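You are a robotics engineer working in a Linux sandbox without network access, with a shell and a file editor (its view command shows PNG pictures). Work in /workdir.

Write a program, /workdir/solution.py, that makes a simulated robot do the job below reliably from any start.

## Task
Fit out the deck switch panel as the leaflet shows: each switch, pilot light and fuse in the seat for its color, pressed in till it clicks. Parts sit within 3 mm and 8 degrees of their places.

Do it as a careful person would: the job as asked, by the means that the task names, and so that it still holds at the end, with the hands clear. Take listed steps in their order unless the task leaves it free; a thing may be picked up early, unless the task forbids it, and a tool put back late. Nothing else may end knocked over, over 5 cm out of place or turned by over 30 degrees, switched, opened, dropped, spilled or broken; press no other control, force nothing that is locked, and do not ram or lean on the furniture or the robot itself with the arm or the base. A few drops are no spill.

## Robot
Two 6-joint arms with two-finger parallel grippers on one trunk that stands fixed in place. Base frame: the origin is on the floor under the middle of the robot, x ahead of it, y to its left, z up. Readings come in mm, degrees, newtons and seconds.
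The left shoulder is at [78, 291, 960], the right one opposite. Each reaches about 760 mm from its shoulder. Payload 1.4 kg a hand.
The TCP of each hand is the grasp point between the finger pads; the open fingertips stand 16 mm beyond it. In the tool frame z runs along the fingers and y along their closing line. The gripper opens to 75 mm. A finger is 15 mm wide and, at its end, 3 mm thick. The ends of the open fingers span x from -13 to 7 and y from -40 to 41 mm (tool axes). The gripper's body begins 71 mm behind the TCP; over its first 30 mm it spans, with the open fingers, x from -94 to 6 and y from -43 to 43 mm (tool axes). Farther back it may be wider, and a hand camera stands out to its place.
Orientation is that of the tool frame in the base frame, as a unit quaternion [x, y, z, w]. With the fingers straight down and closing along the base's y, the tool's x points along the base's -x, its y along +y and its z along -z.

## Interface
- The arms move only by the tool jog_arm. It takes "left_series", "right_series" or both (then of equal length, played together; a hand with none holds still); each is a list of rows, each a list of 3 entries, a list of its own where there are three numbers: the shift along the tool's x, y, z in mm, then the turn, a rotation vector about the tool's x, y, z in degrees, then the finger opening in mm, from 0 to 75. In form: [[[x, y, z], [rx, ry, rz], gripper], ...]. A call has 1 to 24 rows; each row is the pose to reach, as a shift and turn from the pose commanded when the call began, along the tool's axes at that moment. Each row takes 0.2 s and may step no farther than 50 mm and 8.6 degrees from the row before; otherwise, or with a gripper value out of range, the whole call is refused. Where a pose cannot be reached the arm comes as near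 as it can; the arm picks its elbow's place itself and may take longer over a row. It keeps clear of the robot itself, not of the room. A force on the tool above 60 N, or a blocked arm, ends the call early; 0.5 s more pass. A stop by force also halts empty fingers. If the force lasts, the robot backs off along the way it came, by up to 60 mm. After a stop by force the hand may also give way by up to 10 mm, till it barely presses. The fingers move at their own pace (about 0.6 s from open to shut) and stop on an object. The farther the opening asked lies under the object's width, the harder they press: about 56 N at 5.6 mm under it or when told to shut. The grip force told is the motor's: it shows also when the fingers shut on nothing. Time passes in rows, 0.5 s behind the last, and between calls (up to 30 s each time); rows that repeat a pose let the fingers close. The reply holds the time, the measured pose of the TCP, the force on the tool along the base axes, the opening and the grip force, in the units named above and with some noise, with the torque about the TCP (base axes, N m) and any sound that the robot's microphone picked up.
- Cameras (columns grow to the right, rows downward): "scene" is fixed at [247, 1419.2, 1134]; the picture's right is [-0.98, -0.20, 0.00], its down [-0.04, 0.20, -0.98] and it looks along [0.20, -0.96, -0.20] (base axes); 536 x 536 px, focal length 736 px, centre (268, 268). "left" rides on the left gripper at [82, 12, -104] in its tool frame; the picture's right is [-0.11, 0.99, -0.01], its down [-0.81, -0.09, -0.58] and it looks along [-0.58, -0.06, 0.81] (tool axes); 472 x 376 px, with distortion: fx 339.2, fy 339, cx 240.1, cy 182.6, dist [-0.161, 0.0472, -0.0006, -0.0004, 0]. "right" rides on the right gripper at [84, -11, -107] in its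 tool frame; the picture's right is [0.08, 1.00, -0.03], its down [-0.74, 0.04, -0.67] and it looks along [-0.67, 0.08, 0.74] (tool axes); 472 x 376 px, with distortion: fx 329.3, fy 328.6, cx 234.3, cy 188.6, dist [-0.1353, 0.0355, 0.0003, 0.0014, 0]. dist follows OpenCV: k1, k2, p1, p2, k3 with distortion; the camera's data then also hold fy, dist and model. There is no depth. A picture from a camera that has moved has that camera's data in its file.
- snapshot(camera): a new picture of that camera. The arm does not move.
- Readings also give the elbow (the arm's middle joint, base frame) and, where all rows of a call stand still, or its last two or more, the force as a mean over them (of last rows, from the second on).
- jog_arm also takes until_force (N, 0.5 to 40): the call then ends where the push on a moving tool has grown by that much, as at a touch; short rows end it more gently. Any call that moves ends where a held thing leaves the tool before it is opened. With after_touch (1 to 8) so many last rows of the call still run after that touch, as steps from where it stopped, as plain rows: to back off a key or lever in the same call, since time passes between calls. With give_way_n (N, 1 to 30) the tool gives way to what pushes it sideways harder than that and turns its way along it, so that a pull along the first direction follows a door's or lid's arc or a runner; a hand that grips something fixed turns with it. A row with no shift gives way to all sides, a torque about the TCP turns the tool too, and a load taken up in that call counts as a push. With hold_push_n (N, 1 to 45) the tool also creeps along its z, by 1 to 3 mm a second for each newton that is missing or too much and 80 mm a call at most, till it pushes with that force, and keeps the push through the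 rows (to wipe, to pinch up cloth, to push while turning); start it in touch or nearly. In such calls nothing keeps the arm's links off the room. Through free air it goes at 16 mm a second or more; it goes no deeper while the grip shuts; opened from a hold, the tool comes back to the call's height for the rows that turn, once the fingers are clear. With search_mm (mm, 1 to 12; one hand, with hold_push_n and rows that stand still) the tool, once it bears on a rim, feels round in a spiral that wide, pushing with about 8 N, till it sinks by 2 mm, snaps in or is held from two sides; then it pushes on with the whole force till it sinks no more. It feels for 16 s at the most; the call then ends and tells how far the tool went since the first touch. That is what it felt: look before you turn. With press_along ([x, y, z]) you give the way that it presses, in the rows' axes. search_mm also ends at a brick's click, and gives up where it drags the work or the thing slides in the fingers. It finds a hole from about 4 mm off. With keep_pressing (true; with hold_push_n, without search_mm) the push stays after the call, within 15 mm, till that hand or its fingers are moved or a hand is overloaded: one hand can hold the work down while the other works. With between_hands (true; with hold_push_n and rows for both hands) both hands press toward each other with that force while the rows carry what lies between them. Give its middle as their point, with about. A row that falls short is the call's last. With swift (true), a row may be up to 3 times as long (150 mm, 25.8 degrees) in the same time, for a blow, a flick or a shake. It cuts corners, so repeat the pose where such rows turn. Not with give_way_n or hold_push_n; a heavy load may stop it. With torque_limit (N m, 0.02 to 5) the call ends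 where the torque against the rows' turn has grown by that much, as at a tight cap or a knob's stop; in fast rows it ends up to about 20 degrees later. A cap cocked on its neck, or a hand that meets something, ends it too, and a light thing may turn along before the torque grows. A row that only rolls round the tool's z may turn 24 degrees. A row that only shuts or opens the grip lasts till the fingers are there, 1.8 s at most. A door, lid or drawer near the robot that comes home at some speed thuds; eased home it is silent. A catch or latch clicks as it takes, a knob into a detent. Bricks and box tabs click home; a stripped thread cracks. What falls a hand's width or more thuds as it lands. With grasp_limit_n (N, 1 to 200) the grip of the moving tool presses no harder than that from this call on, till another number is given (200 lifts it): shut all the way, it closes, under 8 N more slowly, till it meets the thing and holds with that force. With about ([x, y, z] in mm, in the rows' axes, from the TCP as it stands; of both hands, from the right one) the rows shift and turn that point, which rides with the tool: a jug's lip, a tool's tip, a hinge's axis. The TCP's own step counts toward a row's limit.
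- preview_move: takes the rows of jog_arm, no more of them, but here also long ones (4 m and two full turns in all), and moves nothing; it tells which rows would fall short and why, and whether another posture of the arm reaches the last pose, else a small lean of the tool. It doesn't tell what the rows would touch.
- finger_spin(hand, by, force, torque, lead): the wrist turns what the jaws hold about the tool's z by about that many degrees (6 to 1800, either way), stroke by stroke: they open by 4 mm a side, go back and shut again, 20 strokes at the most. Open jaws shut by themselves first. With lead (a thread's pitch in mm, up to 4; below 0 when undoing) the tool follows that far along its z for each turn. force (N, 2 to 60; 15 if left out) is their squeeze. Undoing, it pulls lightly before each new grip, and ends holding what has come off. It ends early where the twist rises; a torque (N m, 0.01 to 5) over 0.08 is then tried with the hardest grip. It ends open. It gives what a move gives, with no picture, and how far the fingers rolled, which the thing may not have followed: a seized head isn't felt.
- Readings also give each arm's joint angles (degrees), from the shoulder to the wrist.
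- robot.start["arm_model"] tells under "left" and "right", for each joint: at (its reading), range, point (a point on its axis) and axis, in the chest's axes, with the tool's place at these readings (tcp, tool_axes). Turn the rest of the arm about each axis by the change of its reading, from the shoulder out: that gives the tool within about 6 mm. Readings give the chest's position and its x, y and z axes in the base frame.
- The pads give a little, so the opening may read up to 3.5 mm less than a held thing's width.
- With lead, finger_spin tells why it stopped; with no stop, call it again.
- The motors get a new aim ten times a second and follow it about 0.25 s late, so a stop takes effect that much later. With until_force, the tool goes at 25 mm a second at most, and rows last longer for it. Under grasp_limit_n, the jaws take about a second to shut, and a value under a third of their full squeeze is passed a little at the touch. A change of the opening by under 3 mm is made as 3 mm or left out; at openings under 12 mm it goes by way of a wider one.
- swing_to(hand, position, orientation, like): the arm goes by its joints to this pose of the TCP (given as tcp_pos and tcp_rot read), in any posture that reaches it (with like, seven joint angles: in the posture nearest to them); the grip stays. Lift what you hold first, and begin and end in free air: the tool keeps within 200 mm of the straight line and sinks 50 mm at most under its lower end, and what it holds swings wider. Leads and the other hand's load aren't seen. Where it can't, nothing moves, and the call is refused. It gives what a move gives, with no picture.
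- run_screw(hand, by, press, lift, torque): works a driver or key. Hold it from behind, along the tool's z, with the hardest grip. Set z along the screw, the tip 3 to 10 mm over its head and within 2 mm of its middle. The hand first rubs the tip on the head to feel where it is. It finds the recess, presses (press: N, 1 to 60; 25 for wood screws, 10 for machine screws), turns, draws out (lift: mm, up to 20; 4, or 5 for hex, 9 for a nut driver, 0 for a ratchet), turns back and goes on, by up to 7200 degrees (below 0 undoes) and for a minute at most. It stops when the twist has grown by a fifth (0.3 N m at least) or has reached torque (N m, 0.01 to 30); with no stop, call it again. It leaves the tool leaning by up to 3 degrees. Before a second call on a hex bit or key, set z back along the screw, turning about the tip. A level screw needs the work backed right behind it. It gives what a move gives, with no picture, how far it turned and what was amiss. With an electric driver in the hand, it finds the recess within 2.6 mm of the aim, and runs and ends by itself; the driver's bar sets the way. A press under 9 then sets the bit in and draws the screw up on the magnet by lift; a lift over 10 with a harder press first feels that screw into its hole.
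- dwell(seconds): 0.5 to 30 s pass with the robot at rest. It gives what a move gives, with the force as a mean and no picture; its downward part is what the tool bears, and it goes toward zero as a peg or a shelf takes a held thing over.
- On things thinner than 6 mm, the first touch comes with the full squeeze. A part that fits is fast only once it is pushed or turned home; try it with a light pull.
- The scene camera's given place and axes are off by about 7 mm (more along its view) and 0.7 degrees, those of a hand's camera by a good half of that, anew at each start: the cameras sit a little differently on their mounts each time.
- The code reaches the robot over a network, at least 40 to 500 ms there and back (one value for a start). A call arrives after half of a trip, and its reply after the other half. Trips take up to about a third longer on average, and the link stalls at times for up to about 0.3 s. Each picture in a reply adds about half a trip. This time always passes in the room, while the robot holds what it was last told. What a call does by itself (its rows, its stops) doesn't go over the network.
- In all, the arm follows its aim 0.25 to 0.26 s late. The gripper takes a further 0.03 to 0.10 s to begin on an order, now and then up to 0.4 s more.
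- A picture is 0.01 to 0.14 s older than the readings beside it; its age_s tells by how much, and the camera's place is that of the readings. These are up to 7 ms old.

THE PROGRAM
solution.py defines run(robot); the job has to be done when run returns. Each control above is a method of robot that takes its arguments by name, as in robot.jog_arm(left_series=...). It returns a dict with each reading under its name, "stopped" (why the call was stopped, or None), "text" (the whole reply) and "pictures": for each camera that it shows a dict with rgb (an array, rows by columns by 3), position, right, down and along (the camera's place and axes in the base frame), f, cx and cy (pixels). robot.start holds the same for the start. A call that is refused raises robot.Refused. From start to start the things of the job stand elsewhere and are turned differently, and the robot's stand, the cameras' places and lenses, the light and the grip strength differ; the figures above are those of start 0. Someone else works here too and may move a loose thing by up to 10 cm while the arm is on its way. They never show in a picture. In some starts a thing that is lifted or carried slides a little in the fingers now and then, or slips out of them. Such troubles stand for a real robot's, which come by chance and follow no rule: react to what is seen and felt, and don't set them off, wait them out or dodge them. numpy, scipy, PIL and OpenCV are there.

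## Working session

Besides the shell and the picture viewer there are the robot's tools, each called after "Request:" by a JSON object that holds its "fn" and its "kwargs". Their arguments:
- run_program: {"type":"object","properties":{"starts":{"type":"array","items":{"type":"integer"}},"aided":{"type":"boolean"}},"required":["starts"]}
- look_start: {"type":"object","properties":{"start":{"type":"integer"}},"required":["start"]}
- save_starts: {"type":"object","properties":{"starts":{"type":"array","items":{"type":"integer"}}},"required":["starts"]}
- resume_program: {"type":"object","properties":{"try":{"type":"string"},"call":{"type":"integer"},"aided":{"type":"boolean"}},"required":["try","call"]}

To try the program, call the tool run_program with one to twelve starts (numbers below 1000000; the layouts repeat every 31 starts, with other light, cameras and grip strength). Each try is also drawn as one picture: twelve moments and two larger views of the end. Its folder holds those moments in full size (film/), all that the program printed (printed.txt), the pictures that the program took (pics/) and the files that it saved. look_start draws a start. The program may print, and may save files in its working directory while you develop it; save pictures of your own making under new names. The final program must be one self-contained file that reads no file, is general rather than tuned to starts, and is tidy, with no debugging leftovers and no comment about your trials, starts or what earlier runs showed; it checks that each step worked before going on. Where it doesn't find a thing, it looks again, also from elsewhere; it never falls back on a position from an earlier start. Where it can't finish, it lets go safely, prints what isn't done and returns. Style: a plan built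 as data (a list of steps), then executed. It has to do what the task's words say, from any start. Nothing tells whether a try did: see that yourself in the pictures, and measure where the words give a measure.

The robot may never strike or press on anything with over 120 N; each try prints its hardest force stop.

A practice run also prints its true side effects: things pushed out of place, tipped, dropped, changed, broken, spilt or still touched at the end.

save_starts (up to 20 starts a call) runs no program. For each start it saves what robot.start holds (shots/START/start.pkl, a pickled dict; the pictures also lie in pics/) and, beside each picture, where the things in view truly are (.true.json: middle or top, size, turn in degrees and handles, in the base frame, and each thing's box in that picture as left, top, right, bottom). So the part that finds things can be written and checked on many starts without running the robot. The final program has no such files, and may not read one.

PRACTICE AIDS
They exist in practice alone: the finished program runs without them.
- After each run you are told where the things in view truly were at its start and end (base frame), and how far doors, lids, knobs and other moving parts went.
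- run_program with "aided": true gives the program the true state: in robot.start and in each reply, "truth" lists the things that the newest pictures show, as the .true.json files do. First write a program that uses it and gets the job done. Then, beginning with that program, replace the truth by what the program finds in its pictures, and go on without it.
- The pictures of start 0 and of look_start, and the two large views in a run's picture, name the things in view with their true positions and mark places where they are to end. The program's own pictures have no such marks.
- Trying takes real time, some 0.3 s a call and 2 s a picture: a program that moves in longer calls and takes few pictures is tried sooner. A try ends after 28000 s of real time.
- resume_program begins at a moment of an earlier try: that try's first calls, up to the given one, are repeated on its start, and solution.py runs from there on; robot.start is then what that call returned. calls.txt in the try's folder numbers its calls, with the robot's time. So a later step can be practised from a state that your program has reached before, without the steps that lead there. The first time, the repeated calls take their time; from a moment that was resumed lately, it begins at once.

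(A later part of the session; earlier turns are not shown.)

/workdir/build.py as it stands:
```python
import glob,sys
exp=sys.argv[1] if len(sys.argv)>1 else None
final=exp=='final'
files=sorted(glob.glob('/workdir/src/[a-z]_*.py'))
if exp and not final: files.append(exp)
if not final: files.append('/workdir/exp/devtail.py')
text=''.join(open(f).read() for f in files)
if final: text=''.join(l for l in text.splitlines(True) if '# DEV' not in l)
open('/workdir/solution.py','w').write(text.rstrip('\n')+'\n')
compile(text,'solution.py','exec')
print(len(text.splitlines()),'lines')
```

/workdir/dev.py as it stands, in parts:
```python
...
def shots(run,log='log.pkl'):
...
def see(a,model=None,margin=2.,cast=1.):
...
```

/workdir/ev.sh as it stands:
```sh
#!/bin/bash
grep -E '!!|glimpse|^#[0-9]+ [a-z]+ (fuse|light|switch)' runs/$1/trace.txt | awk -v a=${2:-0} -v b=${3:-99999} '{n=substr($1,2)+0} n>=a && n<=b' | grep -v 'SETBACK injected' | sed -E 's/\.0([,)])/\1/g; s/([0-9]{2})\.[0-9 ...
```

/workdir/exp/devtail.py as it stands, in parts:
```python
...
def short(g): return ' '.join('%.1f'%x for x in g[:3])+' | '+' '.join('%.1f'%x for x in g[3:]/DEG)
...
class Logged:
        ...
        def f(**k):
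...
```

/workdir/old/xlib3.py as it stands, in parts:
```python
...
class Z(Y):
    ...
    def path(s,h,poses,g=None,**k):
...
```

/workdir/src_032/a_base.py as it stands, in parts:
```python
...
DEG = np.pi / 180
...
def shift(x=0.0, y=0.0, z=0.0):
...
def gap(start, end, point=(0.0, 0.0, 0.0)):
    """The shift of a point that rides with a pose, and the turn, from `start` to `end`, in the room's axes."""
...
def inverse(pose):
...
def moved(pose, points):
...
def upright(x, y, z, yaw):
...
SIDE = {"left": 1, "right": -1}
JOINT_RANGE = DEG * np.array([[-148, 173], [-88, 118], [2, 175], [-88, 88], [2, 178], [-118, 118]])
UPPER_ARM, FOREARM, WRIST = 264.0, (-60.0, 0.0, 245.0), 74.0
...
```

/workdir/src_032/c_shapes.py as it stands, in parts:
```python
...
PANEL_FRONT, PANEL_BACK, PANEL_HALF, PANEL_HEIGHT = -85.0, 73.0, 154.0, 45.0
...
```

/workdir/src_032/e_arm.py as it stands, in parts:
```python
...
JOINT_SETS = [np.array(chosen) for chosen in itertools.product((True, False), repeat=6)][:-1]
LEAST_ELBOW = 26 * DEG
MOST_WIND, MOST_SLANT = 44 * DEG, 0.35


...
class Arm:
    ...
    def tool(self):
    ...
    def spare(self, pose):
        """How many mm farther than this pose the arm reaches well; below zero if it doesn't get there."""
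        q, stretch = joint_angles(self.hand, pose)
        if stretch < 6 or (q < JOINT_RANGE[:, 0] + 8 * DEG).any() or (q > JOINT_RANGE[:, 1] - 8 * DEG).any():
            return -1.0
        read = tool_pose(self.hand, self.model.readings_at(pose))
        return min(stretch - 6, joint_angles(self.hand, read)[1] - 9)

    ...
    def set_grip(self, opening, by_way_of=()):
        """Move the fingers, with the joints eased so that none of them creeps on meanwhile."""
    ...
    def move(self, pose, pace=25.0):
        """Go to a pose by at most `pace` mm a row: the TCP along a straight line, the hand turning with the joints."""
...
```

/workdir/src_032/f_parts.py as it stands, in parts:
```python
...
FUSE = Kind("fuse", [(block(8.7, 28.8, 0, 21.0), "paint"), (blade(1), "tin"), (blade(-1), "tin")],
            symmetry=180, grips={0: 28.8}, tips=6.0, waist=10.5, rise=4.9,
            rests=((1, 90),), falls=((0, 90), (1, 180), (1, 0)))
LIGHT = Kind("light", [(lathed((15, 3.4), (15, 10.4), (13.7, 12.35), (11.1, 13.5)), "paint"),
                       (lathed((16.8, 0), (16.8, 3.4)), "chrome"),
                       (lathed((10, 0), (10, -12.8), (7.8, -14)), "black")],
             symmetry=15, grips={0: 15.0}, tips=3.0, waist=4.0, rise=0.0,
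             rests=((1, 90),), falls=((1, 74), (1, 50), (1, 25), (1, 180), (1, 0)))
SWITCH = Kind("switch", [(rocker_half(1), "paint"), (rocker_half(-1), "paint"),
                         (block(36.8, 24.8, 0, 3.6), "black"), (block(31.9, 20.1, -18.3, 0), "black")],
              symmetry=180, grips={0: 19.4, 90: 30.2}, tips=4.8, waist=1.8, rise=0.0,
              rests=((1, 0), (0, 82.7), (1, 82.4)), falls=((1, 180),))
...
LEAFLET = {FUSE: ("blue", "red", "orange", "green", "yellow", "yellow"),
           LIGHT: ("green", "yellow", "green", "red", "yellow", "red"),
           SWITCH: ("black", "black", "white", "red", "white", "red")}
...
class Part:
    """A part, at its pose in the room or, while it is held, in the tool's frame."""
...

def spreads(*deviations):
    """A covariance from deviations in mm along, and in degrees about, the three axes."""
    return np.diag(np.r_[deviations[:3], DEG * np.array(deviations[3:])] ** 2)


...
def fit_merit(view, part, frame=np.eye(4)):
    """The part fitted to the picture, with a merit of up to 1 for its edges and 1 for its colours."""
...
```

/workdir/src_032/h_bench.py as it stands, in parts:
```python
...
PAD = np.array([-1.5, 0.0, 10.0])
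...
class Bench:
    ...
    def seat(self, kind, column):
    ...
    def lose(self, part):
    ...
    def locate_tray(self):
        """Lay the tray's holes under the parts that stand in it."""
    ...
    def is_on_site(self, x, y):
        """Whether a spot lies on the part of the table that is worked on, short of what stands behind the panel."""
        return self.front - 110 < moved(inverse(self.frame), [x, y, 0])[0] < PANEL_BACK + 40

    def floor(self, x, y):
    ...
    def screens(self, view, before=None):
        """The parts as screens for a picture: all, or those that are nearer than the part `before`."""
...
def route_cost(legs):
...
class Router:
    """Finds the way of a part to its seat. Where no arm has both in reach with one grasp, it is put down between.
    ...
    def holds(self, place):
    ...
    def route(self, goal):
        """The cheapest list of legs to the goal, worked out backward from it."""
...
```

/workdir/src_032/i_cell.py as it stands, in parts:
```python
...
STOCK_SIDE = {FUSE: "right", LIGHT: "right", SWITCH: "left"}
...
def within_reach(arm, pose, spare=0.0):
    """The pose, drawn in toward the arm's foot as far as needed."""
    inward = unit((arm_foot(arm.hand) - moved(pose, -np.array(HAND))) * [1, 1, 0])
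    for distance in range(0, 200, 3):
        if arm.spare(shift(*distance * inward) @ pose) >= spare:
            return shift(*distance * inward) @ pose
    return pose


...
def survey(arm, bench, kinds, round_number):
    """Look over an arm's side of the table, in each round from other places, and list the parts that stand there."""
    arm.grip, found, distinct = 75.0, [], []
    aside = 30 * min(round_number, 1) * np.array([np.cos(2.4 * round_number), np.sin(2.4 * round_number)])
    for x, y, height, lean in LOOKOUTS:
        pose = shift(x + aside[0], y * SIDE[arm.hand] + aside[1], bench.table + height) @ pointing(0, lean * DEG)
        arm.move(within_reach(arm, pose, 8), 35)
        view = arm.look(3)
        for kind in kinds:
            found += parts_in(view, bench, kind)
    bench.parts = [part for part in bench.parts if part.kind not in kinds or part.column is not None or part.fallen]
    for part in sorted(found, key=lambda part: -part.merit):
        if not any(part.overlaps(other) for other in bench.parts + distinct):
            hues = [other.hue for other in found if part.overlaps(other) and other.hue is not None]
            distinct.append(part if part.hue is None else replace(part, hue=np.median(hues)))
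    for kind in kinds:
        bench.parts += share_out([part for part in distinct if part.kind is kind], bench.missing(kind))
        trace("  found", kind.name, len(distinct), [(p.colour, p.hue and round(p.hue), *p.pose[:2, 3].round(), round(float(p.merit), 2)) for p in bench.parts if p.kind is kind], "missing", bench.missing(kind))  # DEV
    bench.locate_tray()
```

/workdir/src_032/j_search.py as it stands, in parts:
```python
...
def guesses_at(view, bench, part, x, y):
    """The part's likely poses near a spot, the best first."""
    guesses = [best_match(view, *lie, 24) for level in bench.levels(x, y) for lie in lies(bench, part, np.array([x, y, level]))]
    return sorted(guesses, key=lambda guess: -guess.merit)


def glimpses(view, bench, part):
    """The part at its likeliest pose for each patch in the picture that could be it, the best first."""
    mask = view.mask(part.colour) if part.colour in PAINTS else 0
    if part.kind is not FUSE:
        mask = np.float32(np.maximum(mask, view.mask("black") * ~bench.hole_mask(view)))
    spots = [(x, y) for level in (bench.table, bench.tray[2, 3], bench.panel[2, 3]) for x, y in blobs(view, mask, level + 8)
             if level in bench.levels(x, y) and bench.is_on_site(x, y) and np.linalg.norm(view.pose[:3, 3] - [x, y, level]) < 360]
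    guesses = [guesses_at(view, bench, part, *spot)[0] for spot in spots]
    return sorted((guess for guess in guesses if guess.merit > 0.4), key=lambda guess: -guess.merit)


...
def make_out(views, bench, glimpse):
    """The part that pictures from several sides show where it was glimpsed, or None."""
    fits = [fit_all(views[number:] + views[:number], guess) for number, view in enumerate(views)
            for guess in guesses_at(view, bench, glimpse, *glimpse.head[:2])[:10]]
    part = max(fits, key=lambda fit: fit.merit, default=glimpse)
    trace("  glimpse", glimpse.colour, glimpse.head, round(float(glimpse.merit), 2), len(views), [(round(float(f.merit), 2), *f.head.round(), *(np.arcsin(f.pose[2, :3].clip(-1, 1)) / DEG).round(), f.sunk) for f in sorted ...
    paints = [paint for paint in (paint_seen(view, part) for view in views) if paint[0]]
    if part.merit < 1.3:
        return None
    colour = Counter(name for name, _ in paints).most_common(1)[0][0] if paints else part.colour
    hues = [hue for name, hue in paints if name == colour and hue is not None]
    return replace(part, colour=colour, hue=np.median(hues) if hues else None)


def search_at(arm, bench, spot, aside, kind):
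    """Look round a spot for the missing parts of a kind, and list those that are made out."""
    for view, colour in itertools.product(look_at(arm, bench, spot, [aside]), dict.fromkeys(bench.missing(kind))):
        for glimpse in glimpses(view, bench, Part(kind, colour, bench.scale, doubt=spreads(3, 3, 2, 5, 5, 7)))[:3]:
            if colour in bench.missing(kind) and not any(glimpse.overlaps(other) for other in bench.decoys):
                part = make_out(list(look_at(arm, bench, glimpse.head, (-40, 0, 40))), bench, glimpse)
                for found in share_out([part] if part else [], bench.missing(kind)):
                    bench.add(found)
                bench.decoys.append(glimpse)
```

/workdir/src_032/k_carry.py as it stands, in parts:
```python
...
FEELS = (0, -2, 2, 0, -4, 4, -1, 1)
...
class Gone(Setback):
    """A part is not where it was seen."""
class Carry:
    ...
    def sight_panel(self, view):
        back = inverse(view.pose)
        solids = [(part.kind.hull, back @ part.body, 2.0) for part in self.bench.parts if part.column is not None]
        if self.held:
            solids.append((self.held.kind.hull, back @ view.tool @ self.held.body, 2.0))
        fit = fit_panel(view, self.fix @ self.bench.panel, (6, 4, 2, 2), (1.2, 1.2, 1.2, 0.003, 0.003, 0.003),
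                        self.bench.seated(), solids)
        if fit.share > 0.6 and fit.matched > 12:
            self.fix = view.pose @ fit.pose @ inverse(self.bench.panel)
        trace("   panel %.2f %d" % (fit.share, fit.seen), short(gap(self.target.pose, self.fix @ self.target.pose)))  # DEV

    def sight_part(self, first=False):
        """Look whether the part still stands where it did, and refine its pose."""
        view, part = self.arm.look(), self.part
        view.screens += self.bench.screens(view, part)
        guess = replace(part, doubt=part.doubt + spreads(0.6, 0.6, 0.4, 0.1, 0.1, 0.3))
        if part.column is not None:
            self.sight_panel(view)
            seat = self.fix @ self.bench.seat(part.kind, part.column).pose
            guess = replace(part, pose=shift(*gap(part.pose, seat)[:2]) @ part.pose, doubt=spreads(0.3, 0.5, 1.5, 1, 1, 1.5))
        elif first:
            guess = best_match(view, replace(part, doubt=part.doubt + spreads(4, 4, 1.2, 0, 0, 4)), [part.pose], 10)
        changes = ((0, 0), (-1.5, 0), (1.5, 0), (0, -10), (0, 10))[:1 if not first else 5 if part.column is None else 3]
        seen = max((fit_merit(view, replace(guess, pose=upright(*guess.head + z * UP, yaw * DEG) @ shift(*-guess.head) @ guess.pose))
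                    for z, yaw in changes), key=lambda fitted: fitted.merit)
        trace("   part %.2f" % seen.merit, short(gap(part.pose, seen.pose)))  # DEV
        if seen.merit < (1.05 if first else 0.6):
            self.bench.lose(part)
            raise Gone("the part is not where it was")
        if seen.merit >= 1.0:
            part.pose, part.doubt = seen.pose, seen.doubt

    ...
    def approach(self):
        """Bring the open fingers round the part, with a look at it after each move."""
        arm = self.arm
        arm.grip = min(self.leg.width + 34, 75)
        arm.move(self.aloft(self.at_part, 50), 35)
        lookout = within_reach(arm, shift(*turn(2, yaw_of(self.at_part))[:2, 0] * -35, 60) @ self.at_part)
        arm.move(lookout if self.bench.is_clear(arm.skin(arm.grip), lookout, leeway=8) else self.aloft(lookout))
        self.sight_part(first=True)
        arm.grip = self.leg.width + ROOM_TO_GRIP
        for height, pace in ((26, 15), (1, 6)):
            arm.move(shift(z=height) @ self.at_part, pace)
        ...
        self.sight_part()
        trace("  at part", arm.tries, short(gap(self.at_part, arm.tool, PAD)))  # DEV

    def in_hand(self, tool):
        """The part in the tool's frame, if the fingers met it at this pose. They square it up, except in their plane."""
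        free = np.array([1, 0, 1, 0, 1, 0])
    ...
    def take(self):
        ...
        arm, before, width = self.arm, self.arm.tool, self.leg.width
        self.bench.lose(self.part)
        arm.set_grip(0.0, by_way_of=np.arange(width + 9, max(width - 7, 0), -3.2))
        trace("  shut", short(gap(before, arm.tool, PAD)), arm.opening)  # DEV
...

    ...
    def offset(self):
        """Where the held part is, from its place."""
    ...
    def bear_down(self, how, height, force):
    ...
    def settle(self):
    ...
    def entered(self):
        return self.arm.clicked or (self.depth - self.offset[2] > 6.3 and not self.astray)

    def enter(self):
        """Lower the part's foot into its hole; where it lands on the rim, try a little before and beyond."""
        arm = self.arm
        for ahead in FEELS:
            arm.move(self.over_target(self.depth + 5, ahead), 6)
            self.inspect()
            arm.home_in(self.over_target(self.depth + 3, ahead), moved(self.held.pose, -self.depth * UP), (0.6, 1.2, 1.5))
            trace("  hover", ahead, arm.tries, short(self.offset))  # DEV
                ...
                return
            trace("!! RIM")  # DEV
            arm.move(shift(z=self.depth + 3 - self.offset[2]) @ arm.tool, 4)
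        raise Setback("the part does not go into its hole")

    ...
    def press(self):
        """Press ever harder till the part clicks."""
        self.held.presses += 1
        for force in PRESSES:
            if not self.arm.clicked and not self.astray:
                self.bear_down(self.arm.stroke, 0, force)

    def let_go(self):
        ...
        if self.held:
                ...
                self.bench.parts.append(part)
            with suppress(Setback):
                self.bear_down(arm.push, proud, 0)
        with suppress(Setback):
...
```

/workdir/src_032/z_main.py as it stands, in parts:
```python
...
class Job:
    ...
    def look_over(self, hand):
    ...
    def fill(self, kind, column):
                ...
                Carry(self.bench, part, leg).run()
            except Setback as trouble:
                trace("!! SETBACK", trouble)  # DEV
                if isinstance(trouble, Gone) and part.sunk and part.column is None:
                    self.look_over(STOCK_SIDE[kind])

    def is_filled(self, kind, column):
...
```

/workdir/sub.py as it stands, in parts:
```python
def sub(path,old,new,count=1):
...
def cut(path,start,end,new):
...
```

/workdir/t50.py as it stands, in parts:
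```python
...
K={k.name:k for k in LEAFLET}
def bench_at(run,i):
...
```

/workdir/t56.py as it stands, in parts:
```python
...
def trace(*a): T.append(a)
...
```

```bash
cd /workdir && nproc && cat t55.py t56.py | cut -c1-260; python - <<'E'
import glob,re
for d in sorted(glob.glob('runs/031*')):
    key=None;o=[]
    for l in open(d+'/trace.txt'):
        m=re.match(r'#\d+ ([a-z]+) (fuse|light|switch) \d \[.*?\] \[.* (-?\d+)\.\]',l)
        if m: key=int(m[3])<80;n=0;continue
        m=re.match(r'#(\d+)\s+part (\S+)',l)
        if m and key:
            if n==0:o.append(float(m[2]))
            n+=1
    print(d,sorted(o))
E
```

```text
2
# extract make_out cases
exec(open('/workdir/t50.py').read().split("if __name__")[0])
cases=[]
for run in sys.argv[2:]:
    S=shots(run);kind=None
    for l in open(f'runs/{run}/trace.txt'):
        m=re.match(r'#(\d+) [a-z]+ (fuse|light|switch)',l)
        if m: kind=m[2]
        m=re.match(r'#(\d+) +glimpse (\w+) \[([^\]]*)\] (\S+) (\d)',l)
        if m and int(m[5]):
            i=int(m[1]);cases.append((run,i,kind,m[2],np.array(m[3].split(),float),[(a.hand,a.robot.start,{k:v for k,v in vars(a).items() if k not in('robot','model')}) for a in S if a.i<=i][-int(m[5]):]))
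    del S
pickle.dump(cases,open(sys.argv[1],'wb'));print(len(cases))
exec(open('/workdir/t50.py').read().split("if __name__")[0])
T=[]
def trace(*a): T.append(a)
def case(c):
    run,i,kind,col,head,shots_=c;b,st,_=bench_at(run,i-1);views=[]
    for h,r,d in shots_:
        a=Arm.__new__(Arm);vars(a).update(d);a.robot=_R(r);v=see(a,st[h][0],3,st[h][2]);v.screens+=b.screens(v);views.append(v)
    truth=[t for _,r,_ in shots_ for t in r.get('truth',[]) if t['name'] in('fuse','pilot light','rocker switch')]
    t=min(truth,key=lambda t:np.linalg.norm(t['centre']-head),default=None)
    g=Part(K[kind],col,b.scale,shift(*head-K[kind].head*b.scale),spreads(3,3,2,5,5,7))
    return views,b,g,t
if __name__=='__main__':
  ok=0;t0=time.time();C=pickle.load(open(sys.argv[1],'rb'));M=[];rej=[]
  for c in C:
    views,b,g,t=case(c);p=make_out(views,b,g);best=T[-1][-1][0]
    real=t is not None and np.linalg.norm(t['centre']-c[4])<35 and c[2] in t['name']
    if p:
        mid=moved(p.body,[0,0,(p.kind.top+p.kind.foot)/2]);e=mid-t['centre'];et=np.arccos(np.clip(p.pose[2,2],-1,1))/DEG-t['tilt']
        if real and np.linalg.norm(e[:2])<7.5 and abs(e[2])<4.5 and abs(et)<8 and p.colour==c[3]: ok+=1;M.append(round(p.merit,2));continue
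        print(c[0][9:],c[1:4],'FOUND',p.colour,round(p.merit,2),e.round(),round(et),t['name'],t['tilt'])
    elif real: print(c[0][9:],c[1:4],'MISSED',[float(x) for x in best],t['centre'],t['tilt'])
    else: rej.append(best[0])
  print(ok,[float(x) for x in sorted(M)[:10]],'rejected',len(rej),sorted(rej)[-6:],time.time()-t0)
runs/031_start1 [0.8, 0.82, 1.54, 1.54, 1.75, 1.79, 1.83, 1.83, 1.85, 1.85, 1.86, 1.86, 1.9, 1.93, 1.95]
runs/031_start4 [1.33, 1.4, 1.56, 1.56, 1.66, 1.66, 1.68, 1.69, 1.72, 1.82, 1.86, 1.89]
runs/031_start5 [0.88, 1.31, 1.48, 1.5, 1.57, 1.58, 1.6, 1.64, 1.79, 1.79, 1.88, 1.92, 1.92, 1.95, 1.95]
runs/031_start9 [1.37, 1.67, 1.74, 1.8, 1.84, 1.85, 1.87, 1.87, 1.87, 1.88, 1.89, 1.9]
```

```bash
cd /workdir && cat > t65.py <<'E'
exec(open('/workdir/t50.py').read().split("if __name__")[0])
def trace(*a): pass
for run in sys.argv[1:]:
    S=shots(run);kind=None;used=set();T=[];F=[]
    for l in open(f'runs/{run}/trace.txt'):
        m=re.match(r'#(\d+) [a-z]+ (fuse|light|switch)',l)
        if m: kind=m[2]
        m=re.match(r'#(\d+) +glimpse (\w+) \[([^\]]*)\] (\S+) (\d) \[\(([\d.]+)',l)
        if m and len(F)<45:
            i=int(m[1]);used|={a.i for a in [a for a in S if a.i<=i][-int(m[5]):]}
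            a=[a for a in S if a.i<=i and a.i not in used][-1]
            b,st,_=bench_at(run,i-1);v=see(a,st[a.hand][0],3,st[a.hand][2]);v.screens+=b.screens(v)
            head=np.array(m[3].split(),float)
            G=guesses_at(v,b,Part(K[kind],m[2],b.scale,doubt=spreads(3,3,2,5,5,7)),*head[:2])[:3]
            best=max(fit_merit(v,g).merit for g in G)
            (T if float(m[6])>1.3 else F).append((round(float(best),2),kind[0]+m[2][0]))
    print(run,'T',sorted(T)[:8],len(T),'\n   F',sorted(F)[::-1][:12],len(F),np.median([f[0] for f in F]) if F else '')
E
(python t65.py 032_start143 032_start134 032_start135 032_start139 032_start142 031_start1 > /tmp/a.txt & python t65.py 031_start4 031_start5 031_start9 > /tmp/b.txt; wait; cat /tmp/a.txt /tmp/b.txt | tr -d "'")
```

```text
032_start143 T [] 0 
   F [(1.49, sb), (1.46, sb), (1.41, sb), (1.35, sb), (1.27, sb), (1.26, sb), (1.25, sb), (1.24, sb), (1.23, sb), (1.23, sb), (1.2, sb), (1.2, sb)] 45 1.08
032_start134 T [(1.82, ly)] 1 
   F [] 0 
032_start135 T [] 0 
   F [] 0 
032_start139 T [(1.62, sw)] 1 
   F [] 0 
032_start142 T [(1.88, sr)] 1 
   F [] 0 
031_start1 T [(1.28, sr), (1.38, sw), (1.6, ly), (1.66, ly), (1.73, fo), (1.76, fb), (1.76, ly), (1.79, ly)] 21 
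   F [(1.94, fy), (1.93, fy), (1.91, fy), (1.37, sw), (1.26, sr), (1.21, sr), (1.18, ly), (0.93, sr)] 8 1.315
031_start4 T [(1.55, fr), (1.58, lr), (1.61, ly), (1.69, ly), (1.74, ly), (1.74, ly), (1.75, lr), (1.76, lr)] 19 
   F [(1.84, ly), (1.45, ly), (1.39, ly), (1.39, ly), (1.33, ly), (1.25, ly), (1.24, ly), (1.22, ly), (1.17, ly), (1.11, ly)] 10 1.29
031_start5 T [(1.36, sb), (1.55, lr), (1.71, lg), (1.71, lr), (1.73, lr), (1.77, lr), (1.79, fr), (1.81, lg)] 17 
   F [(1.87, fr), (1.69, fo), (1.63, fo), (1.4, lr), (1.36, lr), (1.24, fo), (1.2, fo), (1.05, fo), (0.97, fo), (0.73, fo)] 10 1.3
031_start9 T [(1.67, lg), (1.79, fr), (1.8, lg), (1.82, fy), (1.85, fy), (1.89, sw), (1.9, fb), (1.91, fy)] 11 
   F [(1.95, fr), (1.89, fy), (1.79, fy)] 3 1.89
```

```bash
cd /workdir && cat > /tmp/e.py <<'E'
import sys;sys.path.insert(0,'/workdir')
from sub import *
print(open('/workdir/sub.py').read())
E
python /tmp/e.py; cat src/d_calib.py; cat exp/f1.py
```

```text
def sub(path,old,new,count=1):
    path='/workdir/'+path if '/' in path else '/workdir/src/'+path
    t=open(path).read();assert old in t,(path,old);open(path,'w').write(t.replace(old,new,count))
def cut(path,start,end,new):
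    path='/workdir/'+path if '/' in path else '/workdir/src/'+path
    t=open(path).read();a=t.index(start);b=len(t) if end is None else t.index(end,a);open(path,'w').write(t[:a]+new+t[b:]);return t[a:b]

# ---------------------------------------------------------------------------
# Finding the panel, and learning from it where the hands truly are
# ---------------------------------------------------------------------------

def level_plan(view, image, xs, ys, height):
    """The image laid out on a level plane, and where that plane is in sight."""
    grid = np.stack(np.broadcast_arrays(xs[:, None], ys[None, :], height), axis=-1)
    points = moved(inverse(view.pose), grid)
    return sample(image, view.project(points)), view.shows(points)


def panel_pattern(yaw, scale, cell):
    """The empty panel from above: positive on its face, negative on its seats."""
    x, y = np.meshgrid(np.arange(-100, 101, cell), np.arange(-172, 173, cell), indexing="ij")
    x, y = (x * np.cos(yaw) + y * np.sin(yaw)) / scale, (y * np.cos(yaw) - x * np.sin(yaw)) / scale
    across = np.abs(y[..., None] - COLUMNS).min(axis=-1)
    dark = (((np.abs(x - ROW["switch"]) < SWITCH_HOLE[0] / 2) & (across < SWITCH_HOLE[1] / 2))
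            | (np.hypot(x, across) < LIGHT_HOLE / 2) | ((np.abs(x - ROW["fuse"] - 2) < 9) & (across < 18)))
    face = (x > PANEL_FRONT) & (x < PANEL_BACK) & (np.abs(y) < PANEL_HALF) & ~dark
    return (face / face.sum() - dark / dark.sum()).astype(np.float32)


def fit_panel(view, panel, reaches, spread=(25, 25, 20, 0.08, 0.08, 0.08), filled=(), solids=()):
    """Fit the panel's empty seats, starting from `panel`, its scaled pose in the room."""
    start = inverse(view.pose) @ panel

    def outline(eye):
        return panel_outline(eye, filled)

    stages = [(outline, view.soft, reach, 0.03) if reach > 3 else (outline, view.gray, reach, 1.5)
              for reach in reaches]
    return fit_edges(view, lambda values: start @ motion(values), spread, stages, solids)


def search_panel(view, height):
    """The best fit of the panel anywhere in the picture, and how many of its columns it rests on."""
    cell = 4.0
    xs, ys = np.arange(300, 820, cell), np.arange(-400, 560, cell)
    plan, seen = level_plan(view, view.soft, xs, ys, height)
    plan = np.where(seen, plan - cv2.morphologyEx(plan * seen, cv2.MORPH_CLOSE, np.ones((9, 9))), 0)
    guesses = []
    for yaw, scale in itertools.product(DEG * np.arange(-28, 29, 4), (0.85, 0.92, 1.0, 1.08, 1.17)):
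        match = cv2.filter2D(plan.astype(np.float32), -1, panel_pattern(yaw, scale, cell),
                             borderType=cv2.BORDER_CONSTANT)
        i, j = np.unravel_index(match.argmax(), match.shape)
        guesses.append((match[i, j], upright(xs[i], ys[j], height, yaw) @ sized(scale)))
    guesses.sort(key=lambda guess: -guess[0])

    def merit(fit):
        return fit.matched - 0.5 * fit.seen

    best = max((fit_panel(view, pose, (14, 10, 6, 4, 2)) for _, pose in guesses[:4]), key=merit)
    best = max((fit_panel(view, view.pose @ best.pose @ shift(y=PITCH * step), (4, 2, 2))
                for step in range(-3, 4)), key=merit)
    if best.matched < 80 or best.share < 0.7:
        return None, 0
    columns = np.abs(best.points[:, 1:2] - COLUMNS).argmin(axis=1)
    return best, int((np.bincount(columns, minlength=6) >= 12).sum())


def panel_tint(view, fit):
    """The colour of the panel's face between the pilot light seats, at a mean of 1."""
    points = moved(fit.pose, list(itertools.product(range(-20, 21, 4), COLUMNS[1:] + PITCH / 2, [0])))
    colour = np.median(sample(view.rgb, view.project(points[view.shows(points)])[None])[0], axis=0)
    return colour / colour.mean()


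def joint_loads(hand, q, play=0.0):
    """Where the first joint stands in its play (-1 to 1), and the arm's weight on the others in N m."""
    frames = joint_frames(hand, q)
    axes = jacobian(hand, q)[3:].T
    loads = np.zeros(6)
    for link, weight, centre in LINK_WEIGHTS:
        for joint in range(1, link + 1):
            lever = moved(frames[link], centre) - frames[joint][:3, 3]
            loads[joint] += weight * (axes[joint, 1] * lever[0] - axes[joint, 0] * lever[1]) / 1000
    return np.r_[play, loads[1:]]


class HandModel:
    """What the readings leave out: joint offsets, play, sag, and the errors of the camera's data."""

    USUAL = np.r_[np.zeros(6), DEG * np.array([0.13, 0.055, 0.055, 0.25, 0.45]), np.zeros(15), -0.9 * DEG]
    SPREAD = np.r_[DEG * np.array([0.4, 0.5, 0.6, 2.5, 2, 2.5, 0.05, 0.02, 0.02, 0.12, 0.2]),
                   [3.5] * 3, [0.4 * DEG] * 3, 3, 3, 2, 2, 0.004, [3.0] * 3, 0.25 * DEG, 0.4 * DEG]

    def __init__(self, hand, values=USUAL):
        self.hand, self.values = hand, values
        self.offsets, self.give = values[:6], np.r_[values[6:11], 0]
        self.mount = motion(values[11:17])
        self.lens = np.r_[values[17:22], np.zeros(4)]
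        read, true = (tool_pose(hand, USUAL_POSTURE + offsets)[:3, 3] for offsets in (0, self.offsets))
        self.foot = shift(*read) @ motion(np.r_[values[22:], 0]) @ shift(*-true)

    def correction(self, q, loads):
        """The motion that takes the hand from where it is read to where it is."""
        true = self.foot @ tool_pose(self.hand, q + self.offsets + self.give * loads)
        return true @ inverse(tool_pose(self.hand, q))

    def readings_at(self, pose):
        """What the joints read when the tool truly has this pose."""
        q = joint_angles(self.hand, inverse(self.foot) @ pose)[0]
        return q - self.offsets - self.give * joint_loads(self.hand, q - self.offsets)


class Sighting:
    """What one picture of the panel tells about the camera's pose and lens."""

    def __init__(self, hand, view, fit):
        self.hand, self.q, self.read_pose = hand, view.q, view.read_pose
        self.loads = view.loads
        self.lens = (view.lens - view.read_lens)[:5]
        scale = np.linalg.norm(fit.pose[:3, 0])
        self.pose = sized(1 / scale) @ fit.pose

        def misses(change):
            points = moved(self.pose @ motion(change), fit.points)
            pixels = view.project(points, view.lens + np.r_[change[6:], np.zeros(4)])
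            return ((fit.pixels - pixels) * fit.normals).sum(axis=1) / 0.5

        miss = misses(np.zeros(11))
        basis, slopes = np.linalg.qr(np.stack([(miss - misses(step)) * 1e5 for step in np.eye(11) * 1e-5], axis=1))
        play = slopes[:, :6] * ([0.4] * 3 + [0.1 * DEG] * 3)
        whiten = inverse(np.linalg.cholesky(np.eye(11) + play @ play.T))
        self.slopes, self.wanted = whiten @ slopes, whiten @ basis.T @ miss

    def misfit(self, model, panel):
        camera = model.correction(self.q, self.loads) @ self.read_pose @ model.mount
        expected = sized(1 / panel[4]) @ inverse(camera) @ upright(*panel[:4]) @ sized(panel[4])
        change = np.r_[motion_vector(inverse(self.pose) @ expected), model.lens[:5] - self.lens]
        return self.slopes @ change - self.wanted


def calibrate(sightings, models, panel, rounds=2):
    """The hand models and the panel (x, y, z, yaw, scale) that best explain the sightings."""
    size = len(HandModel.SPREAD)
    places = {hand: np.r_[0:5, 5 + size * n:5 + size * (n + 1)] for n, hand in enumerate(models)}
    values = np.concatenate([panel] + [model.values for model in models.values()])
    spread = np.r_[200, 200, 30, 1, 0.08, np.tile(HandModel.SPREAD, len(models))]
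    centre = np.r_[panel[:4], 1.0, np.tile(HandModel.USUAL, len(models))]
    for round_number in range(rounds):
        information, pull = np.eye(len(values)), (centre - values) / spread
        for hand, place in places.items():
            trials = values[place] + np.vstack([np.zeros(len(place)), np.diag(spread[place] * 1e-4)])
            trials = [(HandModel(hand, trial[5:]), trial[:5]) for trial in trials]
            for sighting in (s for s in sightings if s.hand == hand):
                misfits = np.array([sighting.misfit(*trial) for trial in trials])
                slopes = (misfits[1:] - misfits[0]) * 1e4
                weight = 1 / (1 + (misfits[0] ** 2).sum() / 100) if round_number > 1 else 1.0
                information[np.ix_(place, place)] += weight * slopes @ slopes.T
                pull[place] -= weight * slopes @ misfits[0]
        values = values + spread * np.linalg.solve(information, pull)
    return {hand: HandModel(hand, values[place][5:]) for hand, place in places.items()}, values[:5]


_lift=Carry.lift;_n=Counter();_rng=None;PDROP=globals().get('PDROP',0.6)
def lift(s):
    global _rng
    _rng=_rng or np.random.default_rng(int(s.bench.scale*1e4))
    p=s.part
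    if p.fallen or p.column is not None or _n[p.kind]>=5 or _rng.random()>PDROP: return _lift(s)
    _n[p.kind]+=1
    s.arm.move(shift(z=s.depth+10)@s.arm.tool,6);s.sight_held(s.arm.look())
    s.arm.move(within_reach(s.arm,shift(*_rng.normal(0,3,2),_rng.uniform(3,30))@s.arm.tool),15)
    trace('!! INJECT',p.kind.name,p.colour,s.arm.tool[:3,3])
    s.arm.set_grip(s.leg.width+8);s.arm.set_grip(0.);raise Setback('injected')
Carry.lift=lift
```

```bash
cd /workdir && cat > /tmp/e.py <<'E'
import sys;sys.path.insert(0,'/workdir')
from sub import *
sub('a_base.py','[-88, 118], [2, 175], [-88, 88]','[-88, 118], [2, 165], [-88, 88]')
sub('e_arm.py','LEAST_ELBOW = 26 * DEG\n','LEAST_ELBOW = 26 * DEG\nTRUNK_FRONT = 185.0     # the least x of a hand\'s camera\n')
sub('e_arm.py','''        if stretch < 6 or (q < JOINT_RANGE[:, 0] + 8 * DEG).any() or (q > JOINT_RANGE[:, 1] - 8 * DEG).any():
            return -1.0
''','''        to_stop = min(*q - JOINT_RANGE[:, 0], *JOINT_RANGE[:, 1] - q)
        if stretch < 6 or to_stop < 8 * DEG or (pose @ self.camera)[0, 3] < TRUNK_FRONT:
            return -1.0
''')
sub('i_cell.py','''    """The pose, drawn in toward the arm's foot as far as needed."""''','''    """The pose, drawn in toward the arm's foot, or out from it, as far as needed."""''')
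sub('i_cell.py','for distance in range(0, 200, 3):','for distance in sorted(range(-90, 200, 3), key=abs):')
sub('h_bench.py','''        """Whether a spot lies on the part of the table that is worked on, short of what stands behind the panel."""
        return self.front - 110 < moved(inverse(self.frame), [x, y, 0])[0] < PANEL_BACK + 40
''','''        """Whether a spot lies near where a part was lost, or on the table short of what stands behind the panel."""
        return (np.hypot(*self.last_seen[:2] - [x, y]) < 125
                or self.front - 90 < moved(inverse(self.frame), [x, y, 0])[0] < PANEL_BACK + 40)
''')
sub('j_search.py','''    guesses = [guesses_at(view, bench, part, *spot)[0] for spot in spots]
    return sorted((guess for guess in guesses if guess.merit > 0.4), key=lambda guess: -guess.merit)
''','''    fits = [fit_merit(view, guess) for spot in spots for guess in guesses_at(view, bench, part, *spot)[:3] if guess.merit > 0.4]
    return [replace(fit, doubt=part.doubt) for fit in by_merit(fits) if fit.merit > 1.2]
''')
sub('j_search.py','''"""The part at its likeliest pose for each patch in the picture that could be it, the best first."""''','''"""The part at the poses at which the picture may show it, the best first."""''')
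sub('j_search.py','''    return sorted(guesses, key=lambda guess: -guess.merit)''','''    return by_merit(guesses)''')
sub('i_cell.py','sorted(found, key=lambda part: -part.merit)','by_merit(found)')
sub('f_parts.py','def spreads(','''def by_merit(parts):
    return sorted(parts, key=lambda part: -part.merit)


def spreads(''')
sub('j_search.py','if part.merit < 1.3:','if part.merit < 1.6 - 0.12 * len(views):')
sub('j_search.py','''doubt=spreads(3, 3, 2, 5, 5, 7)))[:3]:''','''doubt=spreads(3, 3, 2, 5, 5, 7)))[:7]:''')
sub('k_carry.py','(1.05 if first else 0.6)','(1.25 if first else 0.6)')
sub('k_carry.py','''            self.bench.lose(part)
            raise Gone("the part is not where it was")''','''            raise Gone("the part is not where it was")''')
sub('k_carry.py','''        trace("  at part", arm.tries, short(gap(self.at_part, arm.tool, PAD)))  # DEV
''','''        trace("  at part", arm.tries, short(gap(self.at_part, arm.tool, PAD)))  # DEV
        if np.linalg.norm(gap(self.at_part, arm.tool, PAD)[:3]) > 5.5:
            raise Gone("the fingers do not get round the part")
''')
sub('k_carry.py','''        self.bench.lose(self.part)
        arm.set_grip(0.0''','''        self.bench.parts.remove(self.part)
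        arm.set_grip(0.0''')
sub('k_carry.py','''        return self.arm.clicked or (self.depth - self.offset[2] > 6.3 and not self.astray)
''','''        """Whether the foot is in its hole. The farther it seems to be beside it, the deeper it must have sunk."""
        sunk, beside = self.depth - self.offset[2], np.hypot(*self.offset[:2])
        return self.arm.clicked or (sunk > max(6.3, beside + 3.8) and not self.astray)
''')
sub('k_carry.py','''        for ahead in FEELS:
''','''        for ahead in FEELS:
            if self.offset[2] < self.depth + 2:
                arm.move(shift(z=self.depth + 3 - self.offset[2]) @ arm.tool, 4)
''')
sub('k_carry.py','''            trace("!! RIM")  # DEV
            arm.move(shift(z=self.depth + 3 - self.offset[2]) @ arm.tool, 4)
''','''            trace("!! RIM")  # DEV
''')
sub('k_carry.py','''        """Press ever harder till the part clicks."""''','''        """Press ever harder till the part clicks. If it skids off, set it in anew."""''')
sub('k_carry.py','''            if not self.arm.clicked and not self.astray:
                self.bear_down(self.arm.stroke, 0, force)
''','''            if self.astray and not self.arm.clicked:
                trace("!! SKID")  # DEV
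                self.enter()
                self.settle()
            if not self.arm.clicked:
                self.bear_down(self.arm.stroke, 0, force)
''')
cut('k_carry.py','''        if self.held:
            self.bench.last_seen''','''        with suppress(Setback):
            arm.set_grip(max''','''        arrived = self.held is not None and (arm.clicked or (self.holds() and not self.astray))
        if self.held and not (arrived and target.steady):
            self.bench.last_seen = arm.tool[:3, 3]
        if arrived:
            proud = 0 if arm.clicked or not target.hole else max(self.offset[2], 0)
            part = replace(self.held, pose=shift(z=proud) @ target.pose, doubt=spreads(2, 2, 1, 0.3, 0.3, 2),
                           column=target.column, sunk=target.hole, home=arm.clicked)
            if target.steady:
                self.bench.parts.append(part)
            with suppress(Setback):
                self.bear_down(arm.push, proud, 0)
''')
sub('z_main.py','''            except Setback as trouble:
                trace("!! SETBACK", trouble)  # DEV
                if isinstance(trouble, Gone) and part.sunk and part.column is None:
                    self.look_over(STOCK_SIDE[kind])
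''','''            except Gone:
                trace("!! SETBACK", traceback.format_exc().split("Gone:")[-1].strip())  # DEV
                self.bench.lose(part)
                if part.sunk and part.column is None:
                    self.look_over(STOCK_SIDE[kind])
            except Setback:
                trace("!! SETBACK", traceback.format_exc().split("Setback:")[-1].strip())  # DEV
                continue
''')
E
python /tmp/e.py && python build.py && cat > t66.py <<'E'
exec(open('/workdir/t59.py').read().split("\nif __name")[0])
b0,st,arms=bench_at('032_start131',130)
for k in eval(sys.argv[1]):
    l=LAY[k];yaw=l['panel'][2]*DEG
    b=Bench(np.r_[l['panel'][:2],l['zt']+45,yaw,1.0]);b.parts=[]
    for kind,P in ((LIGHT,l['L']),):
        b.parts+=[Part(kind,'red',1.,upright(*xy,b.table+18.3,0),sunk=True) for xy in P]
    b.parts+=[Part(FUSE,'red',1.,upright(*xy,b.table+18.3,l['a']*DEG),sunk=True) for xy in l['F']]
    b.locate_tray();b.parts=[p for p in b.parts if p.kind is LIGHT]
    b.parts+=[Part(SWITCH,'red',1.,upright(x,y,b.table+18.3,a*DEG)) for x,y,a in l['S']]
    b.front=min(moved(inverse(b.frame),p.head)[0] for p in b.parts);o=[]
    for kind in (LIGHT,SWITCH):
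        p=min((p for p in b.parts if p.kind is kind),key=lambda p:np.hypot(p.head[0]-60,abs(p.head[1])-300))
        for c in (0,5) if kind is SWITCH else (0,2,5):
            p.colour=LEAFLET[kind][c];legs=Router(b,arms,p).route(b.seat(kind,c));o.append(f"{kind.name[0]}{c}:"+(f"{len(legs)}/{route_cost(legs):.0f}" if legs else 'NONE'))
    print(k,' '.join(o),flush=True)
E
(python t66.py 'range(0,31,2)' > /tmp/a.txt & python t66.py 'range(1,31,2)' > /tmp/b.txt; wait; cat /tmp/a.txt /tmp/b.txt)
```

```text
2013 linesTraceback (most recent call last):
Traceback (most recent call last):
  File "/workdir/t66.py", line 2, in <module>
    b0,st,arms=bench_at('032_start131',130)
               ~~~~~~~~^^^^^^^^^^^^^^^^^^^^
  File "<string>", line 5, in bench_at
ValueError: max() iterable argument is empty
  File "/workdir/t66.py", line 2, in <module>
    b0,st,arms=bench_at('032_start131',130)
               ~~~~~~~~^^^^^^^^^^^^^^^^^^^^
  File "<string>", line 5, in bench_at
ValueError: max() iterable argument is empty
```

```bash
cd /workdir && sed -i "s/'032_start131',130/'032_start131',300/" t66.py; (python t66.py 'range(0,31,2)' > /tmp/a.txt & python t66.py 'range(1,31,2)' > /tmp/b.txt; wait; cat /tmp/a.txt /tmp/b.txt); ls runs/032_start143/ck7*; echo "RESUME='032_start143/ck727.pkl'" > exp/r.py; python build.py exp/r.py
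```

```text
0 l0:1/6 l2:1/6 l5:1/6 s0:1/4 s5:1/5
2 l0:1/11 l2:1/11 l5:1/7 s0:1/4 s5:1/5
4 l0:1/11 l2:1/7 l5:1/5 s0:1/5 s5:1/8
6 l0:1/8 l2:1/8 l5:1/5 s0:1/4 s5:1/5
8 l0:1/7 l2:1/7 l5:1/5 s0:1/4 s5:1/5
10 l0:1/7 l2:1/5 l5:1/4 s0:1/5 s5:1/7
12 l0:2/12 l2:1/9 l5:1/6 s0:1/4 s5:1/6
14 l0:2/10 l2:1/7 l5:1/5 s0:1/4 s5:1/5
16 l0:1/10 l2:1/6 l5:1/5 s0:1/5 s5:1/8
18 l0:1/11 l2:1/7 l5:1/5 s0:1/4 s5:1/6
20 l0:1/10 l2:1/8 l5:1/5 s0:1/4 s5:1/5
22 l0:1/10 l2:1/6 l5:1/4 s0:1/4 s5:1/5
24 l0:2/10 l2:1/8 l5:1/5 s0:1/4 s5:1/5
26 l0:1/7 l2:1/7 l5:1/5 s0:1/4 s5:1/6
28 l0:1/9 l2:1/6 l5:1/4 s0:1/4 s5:1/6
30 l0:1/9 l2:1/7 l5:1/5 s0:1/4 s5:1/5
1 l0:1/8 l2:1/8 l5:1/5 s0:1/4 s5:1/5
3 l0:1/9 l2:1/6 l5:1/4 s0:1/5 s5:1/6
5 l0:1/8 l2:1/6 l5:1/5 s0:1/4 s5:1/6
7 l0:1/8 l2:1/6 l5:1/4 s0:1/4 s5:1/5
9 l0:2/11 l2:1/8 l5:1/5 s0:1/4 s5:1/5
11 l0:1/8 l2:1/7 l5:1/5 s0:1/4 s5:1/5
13 l0:2/12 l2:1/11 l5:1/6 s0:1/4 s5:1/6
15 l0:1/11 l2:1/7 l5:1/5 s0:1/5 s5:1/8
17 l0:1/8 l2:1/7 l5:1/5 s0:1/4 s5:1/6
19 l0:1/8 l2:1/7 l5:1/5 s0:1/5 s5:1/8
21 l0:1/9 l2:1/6 l5:1/4 s0:1/4 s5:1/6
23 l0:1/6 l2:1/6 l5:1/5 s0:1/5 s5:1/7
25 l0:2/12 l2:1/9 l5:1/5 s0:1/5 s5:1/6
27 l0:1/10 l2:1/9 l5:1/5 s0:1/4 s5:1/6
29 l0:1/9 l2:1/9 l5:1/6 s0:1/4 s5:1/5
runs/032_start143/ck727.pkl
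runs/032_start143/ck734.pkl
2014 lines
```

```bash
cd /workdir && echo "RESUME='032_start143/ck734.pkl'" > exp/r.py; python build.py exp/r.py; sed -n '733,737p' runs/032_start143/calls.txt | cut -c1-80
```

```text
2014 lines
733 1303.3 s jog_arm
734 1305.1 s jog_arm
735 1305.9 s swing_to
736 1309.2 s jog_arm
737 1309.3 s snapshot
```

Request:
{"fn": "resume_program", "kwargs": {"try": "032_start143", "call": 734}}

```text
start 143: the program ran to its end; ended at 1699 s after 231 calls; force stops 0; side effects: none; picture: runs/034_start143/film.png
truly, at the start (base frame, mm): rocker switch middle [699.0, 345.0, 754.0], turned 120.0 degrees; pilot light middle [417.0, -336.0, 757.0], turned -165.0 degrees; fuse middle [615.0, -345.0, 761.0], turned 109.0 degrees; rocker switch middle [406.0, 255.0, 754.0], turned -49.0 degrees; pilot light middle [444.0, -247.0, 757.0], turned 144.0 degrees; fuse middle [563.0, -363.0, 761.0], turned -71.0 degrees; rocker switch middle [691.0, 238.0, 754.0], turned 60.0 degrees; pilot light middle [442.0, -406.0, 757.0], turned -54.0 degrees; fuse middle [590.0, -275.0, 761.0], turned -71.0 degrees; rocker switch middle [523.0, 252.0, 754.0], turned 122.0 degrees; pilot light middle [493.0, -388.0, 757.0], turned 102.0 degrees; fuse middle [514.0, -223.0, 761.0], turned -71.0 degrees; rocker switch middle [417.0, 429.0, 754.0], turned 108.0 degrees; pilot light middle [393.0, -265.0, 757.0], turned 136.0 degrees; fuse middle [539.0, -293.0, 761.0], turned 109.0 degrees; rocker switch middle [610.0, 366.0, 754.0], turned -116.0 degrees
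truly, at the end (base frame, mm): rocker switch middle [539.0, 113.0, 781.0], turned 87.0 degrees; pilot light middle [587.0, 157.0, 783.0], turned -115.0 degrees; fuse middle [627.0, 155.0, 792.0], turned 87.0 degrees; rocker switch middle [542.0, 160.0, 781.0], turned -93.0 degrees; pilot light middle [577.0, -29.0, 783.0], turned 180.0 degrees; fuse middle [624.0, 108.0, 792.0], turned -93.0 degrees; rocker switch middle [531.0, -27.0, 781.0], turned 87.0 degrees; pilot light middle [582.0, 64.0, 783.0], turned 2.0 degrees; fuse middle [622.0, 62.0, 792.0], turned -93.0 degrees; rocker switch middle [534.0, 20.0, 781.0], turned 87.0 degrees; pilot light middle [574.0, -76.0, 783.0], turned 134.0 degrees; fuse middle [619.0, 15.0, 792.0], turned -93.0 degrees; rocker switch middle [537.0, 67.0, 781.0], turned 87.0 degrees; pilot light middle [585.0, 111.0, 783.0], turned 179.0 degrees; fuse middle [614.0, -77.0, 792.0], turned 87.0 degrees; rocker switch middle [529.0, -73.0, 781.0], turned -93.0 degrees
real 393 s cpu 39
```

```bash
cd /workdir && ./ev.sh 034_start143; python build.py
```

```text
#11 glimpse black [738 265 759] 1.52 1 [(1.88,744,262,757,0,-0,89,F),(1.88,744,262,757,0,-0,89,F)]
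#11 black switch 2 [744 262 757] [ 0. -0. 89] l w19 lean55 (460,345) tilt1 c11
#52 glimpse black [472 342 759] 1.91 3 [(1.92,474,343,759,-0,-0,90,F),(1.92,474,343,759,-0,-0,90,F)]
#52 black switch 2 [473 343 759] l w19 lean20 seat2 c4
#86 white switch 3 [415 428 759 ] l w19 lean22 seat3 c5
#117 red switch 4 [519 250 758] l w19 lean26 seat4 c5
#148 white switch 5 [688 236 759 ] l w19 lean42 seat5 c8
#185 red switch 6 [609 365 758] l w19 lean38 seat6 c7
2013 lines
```

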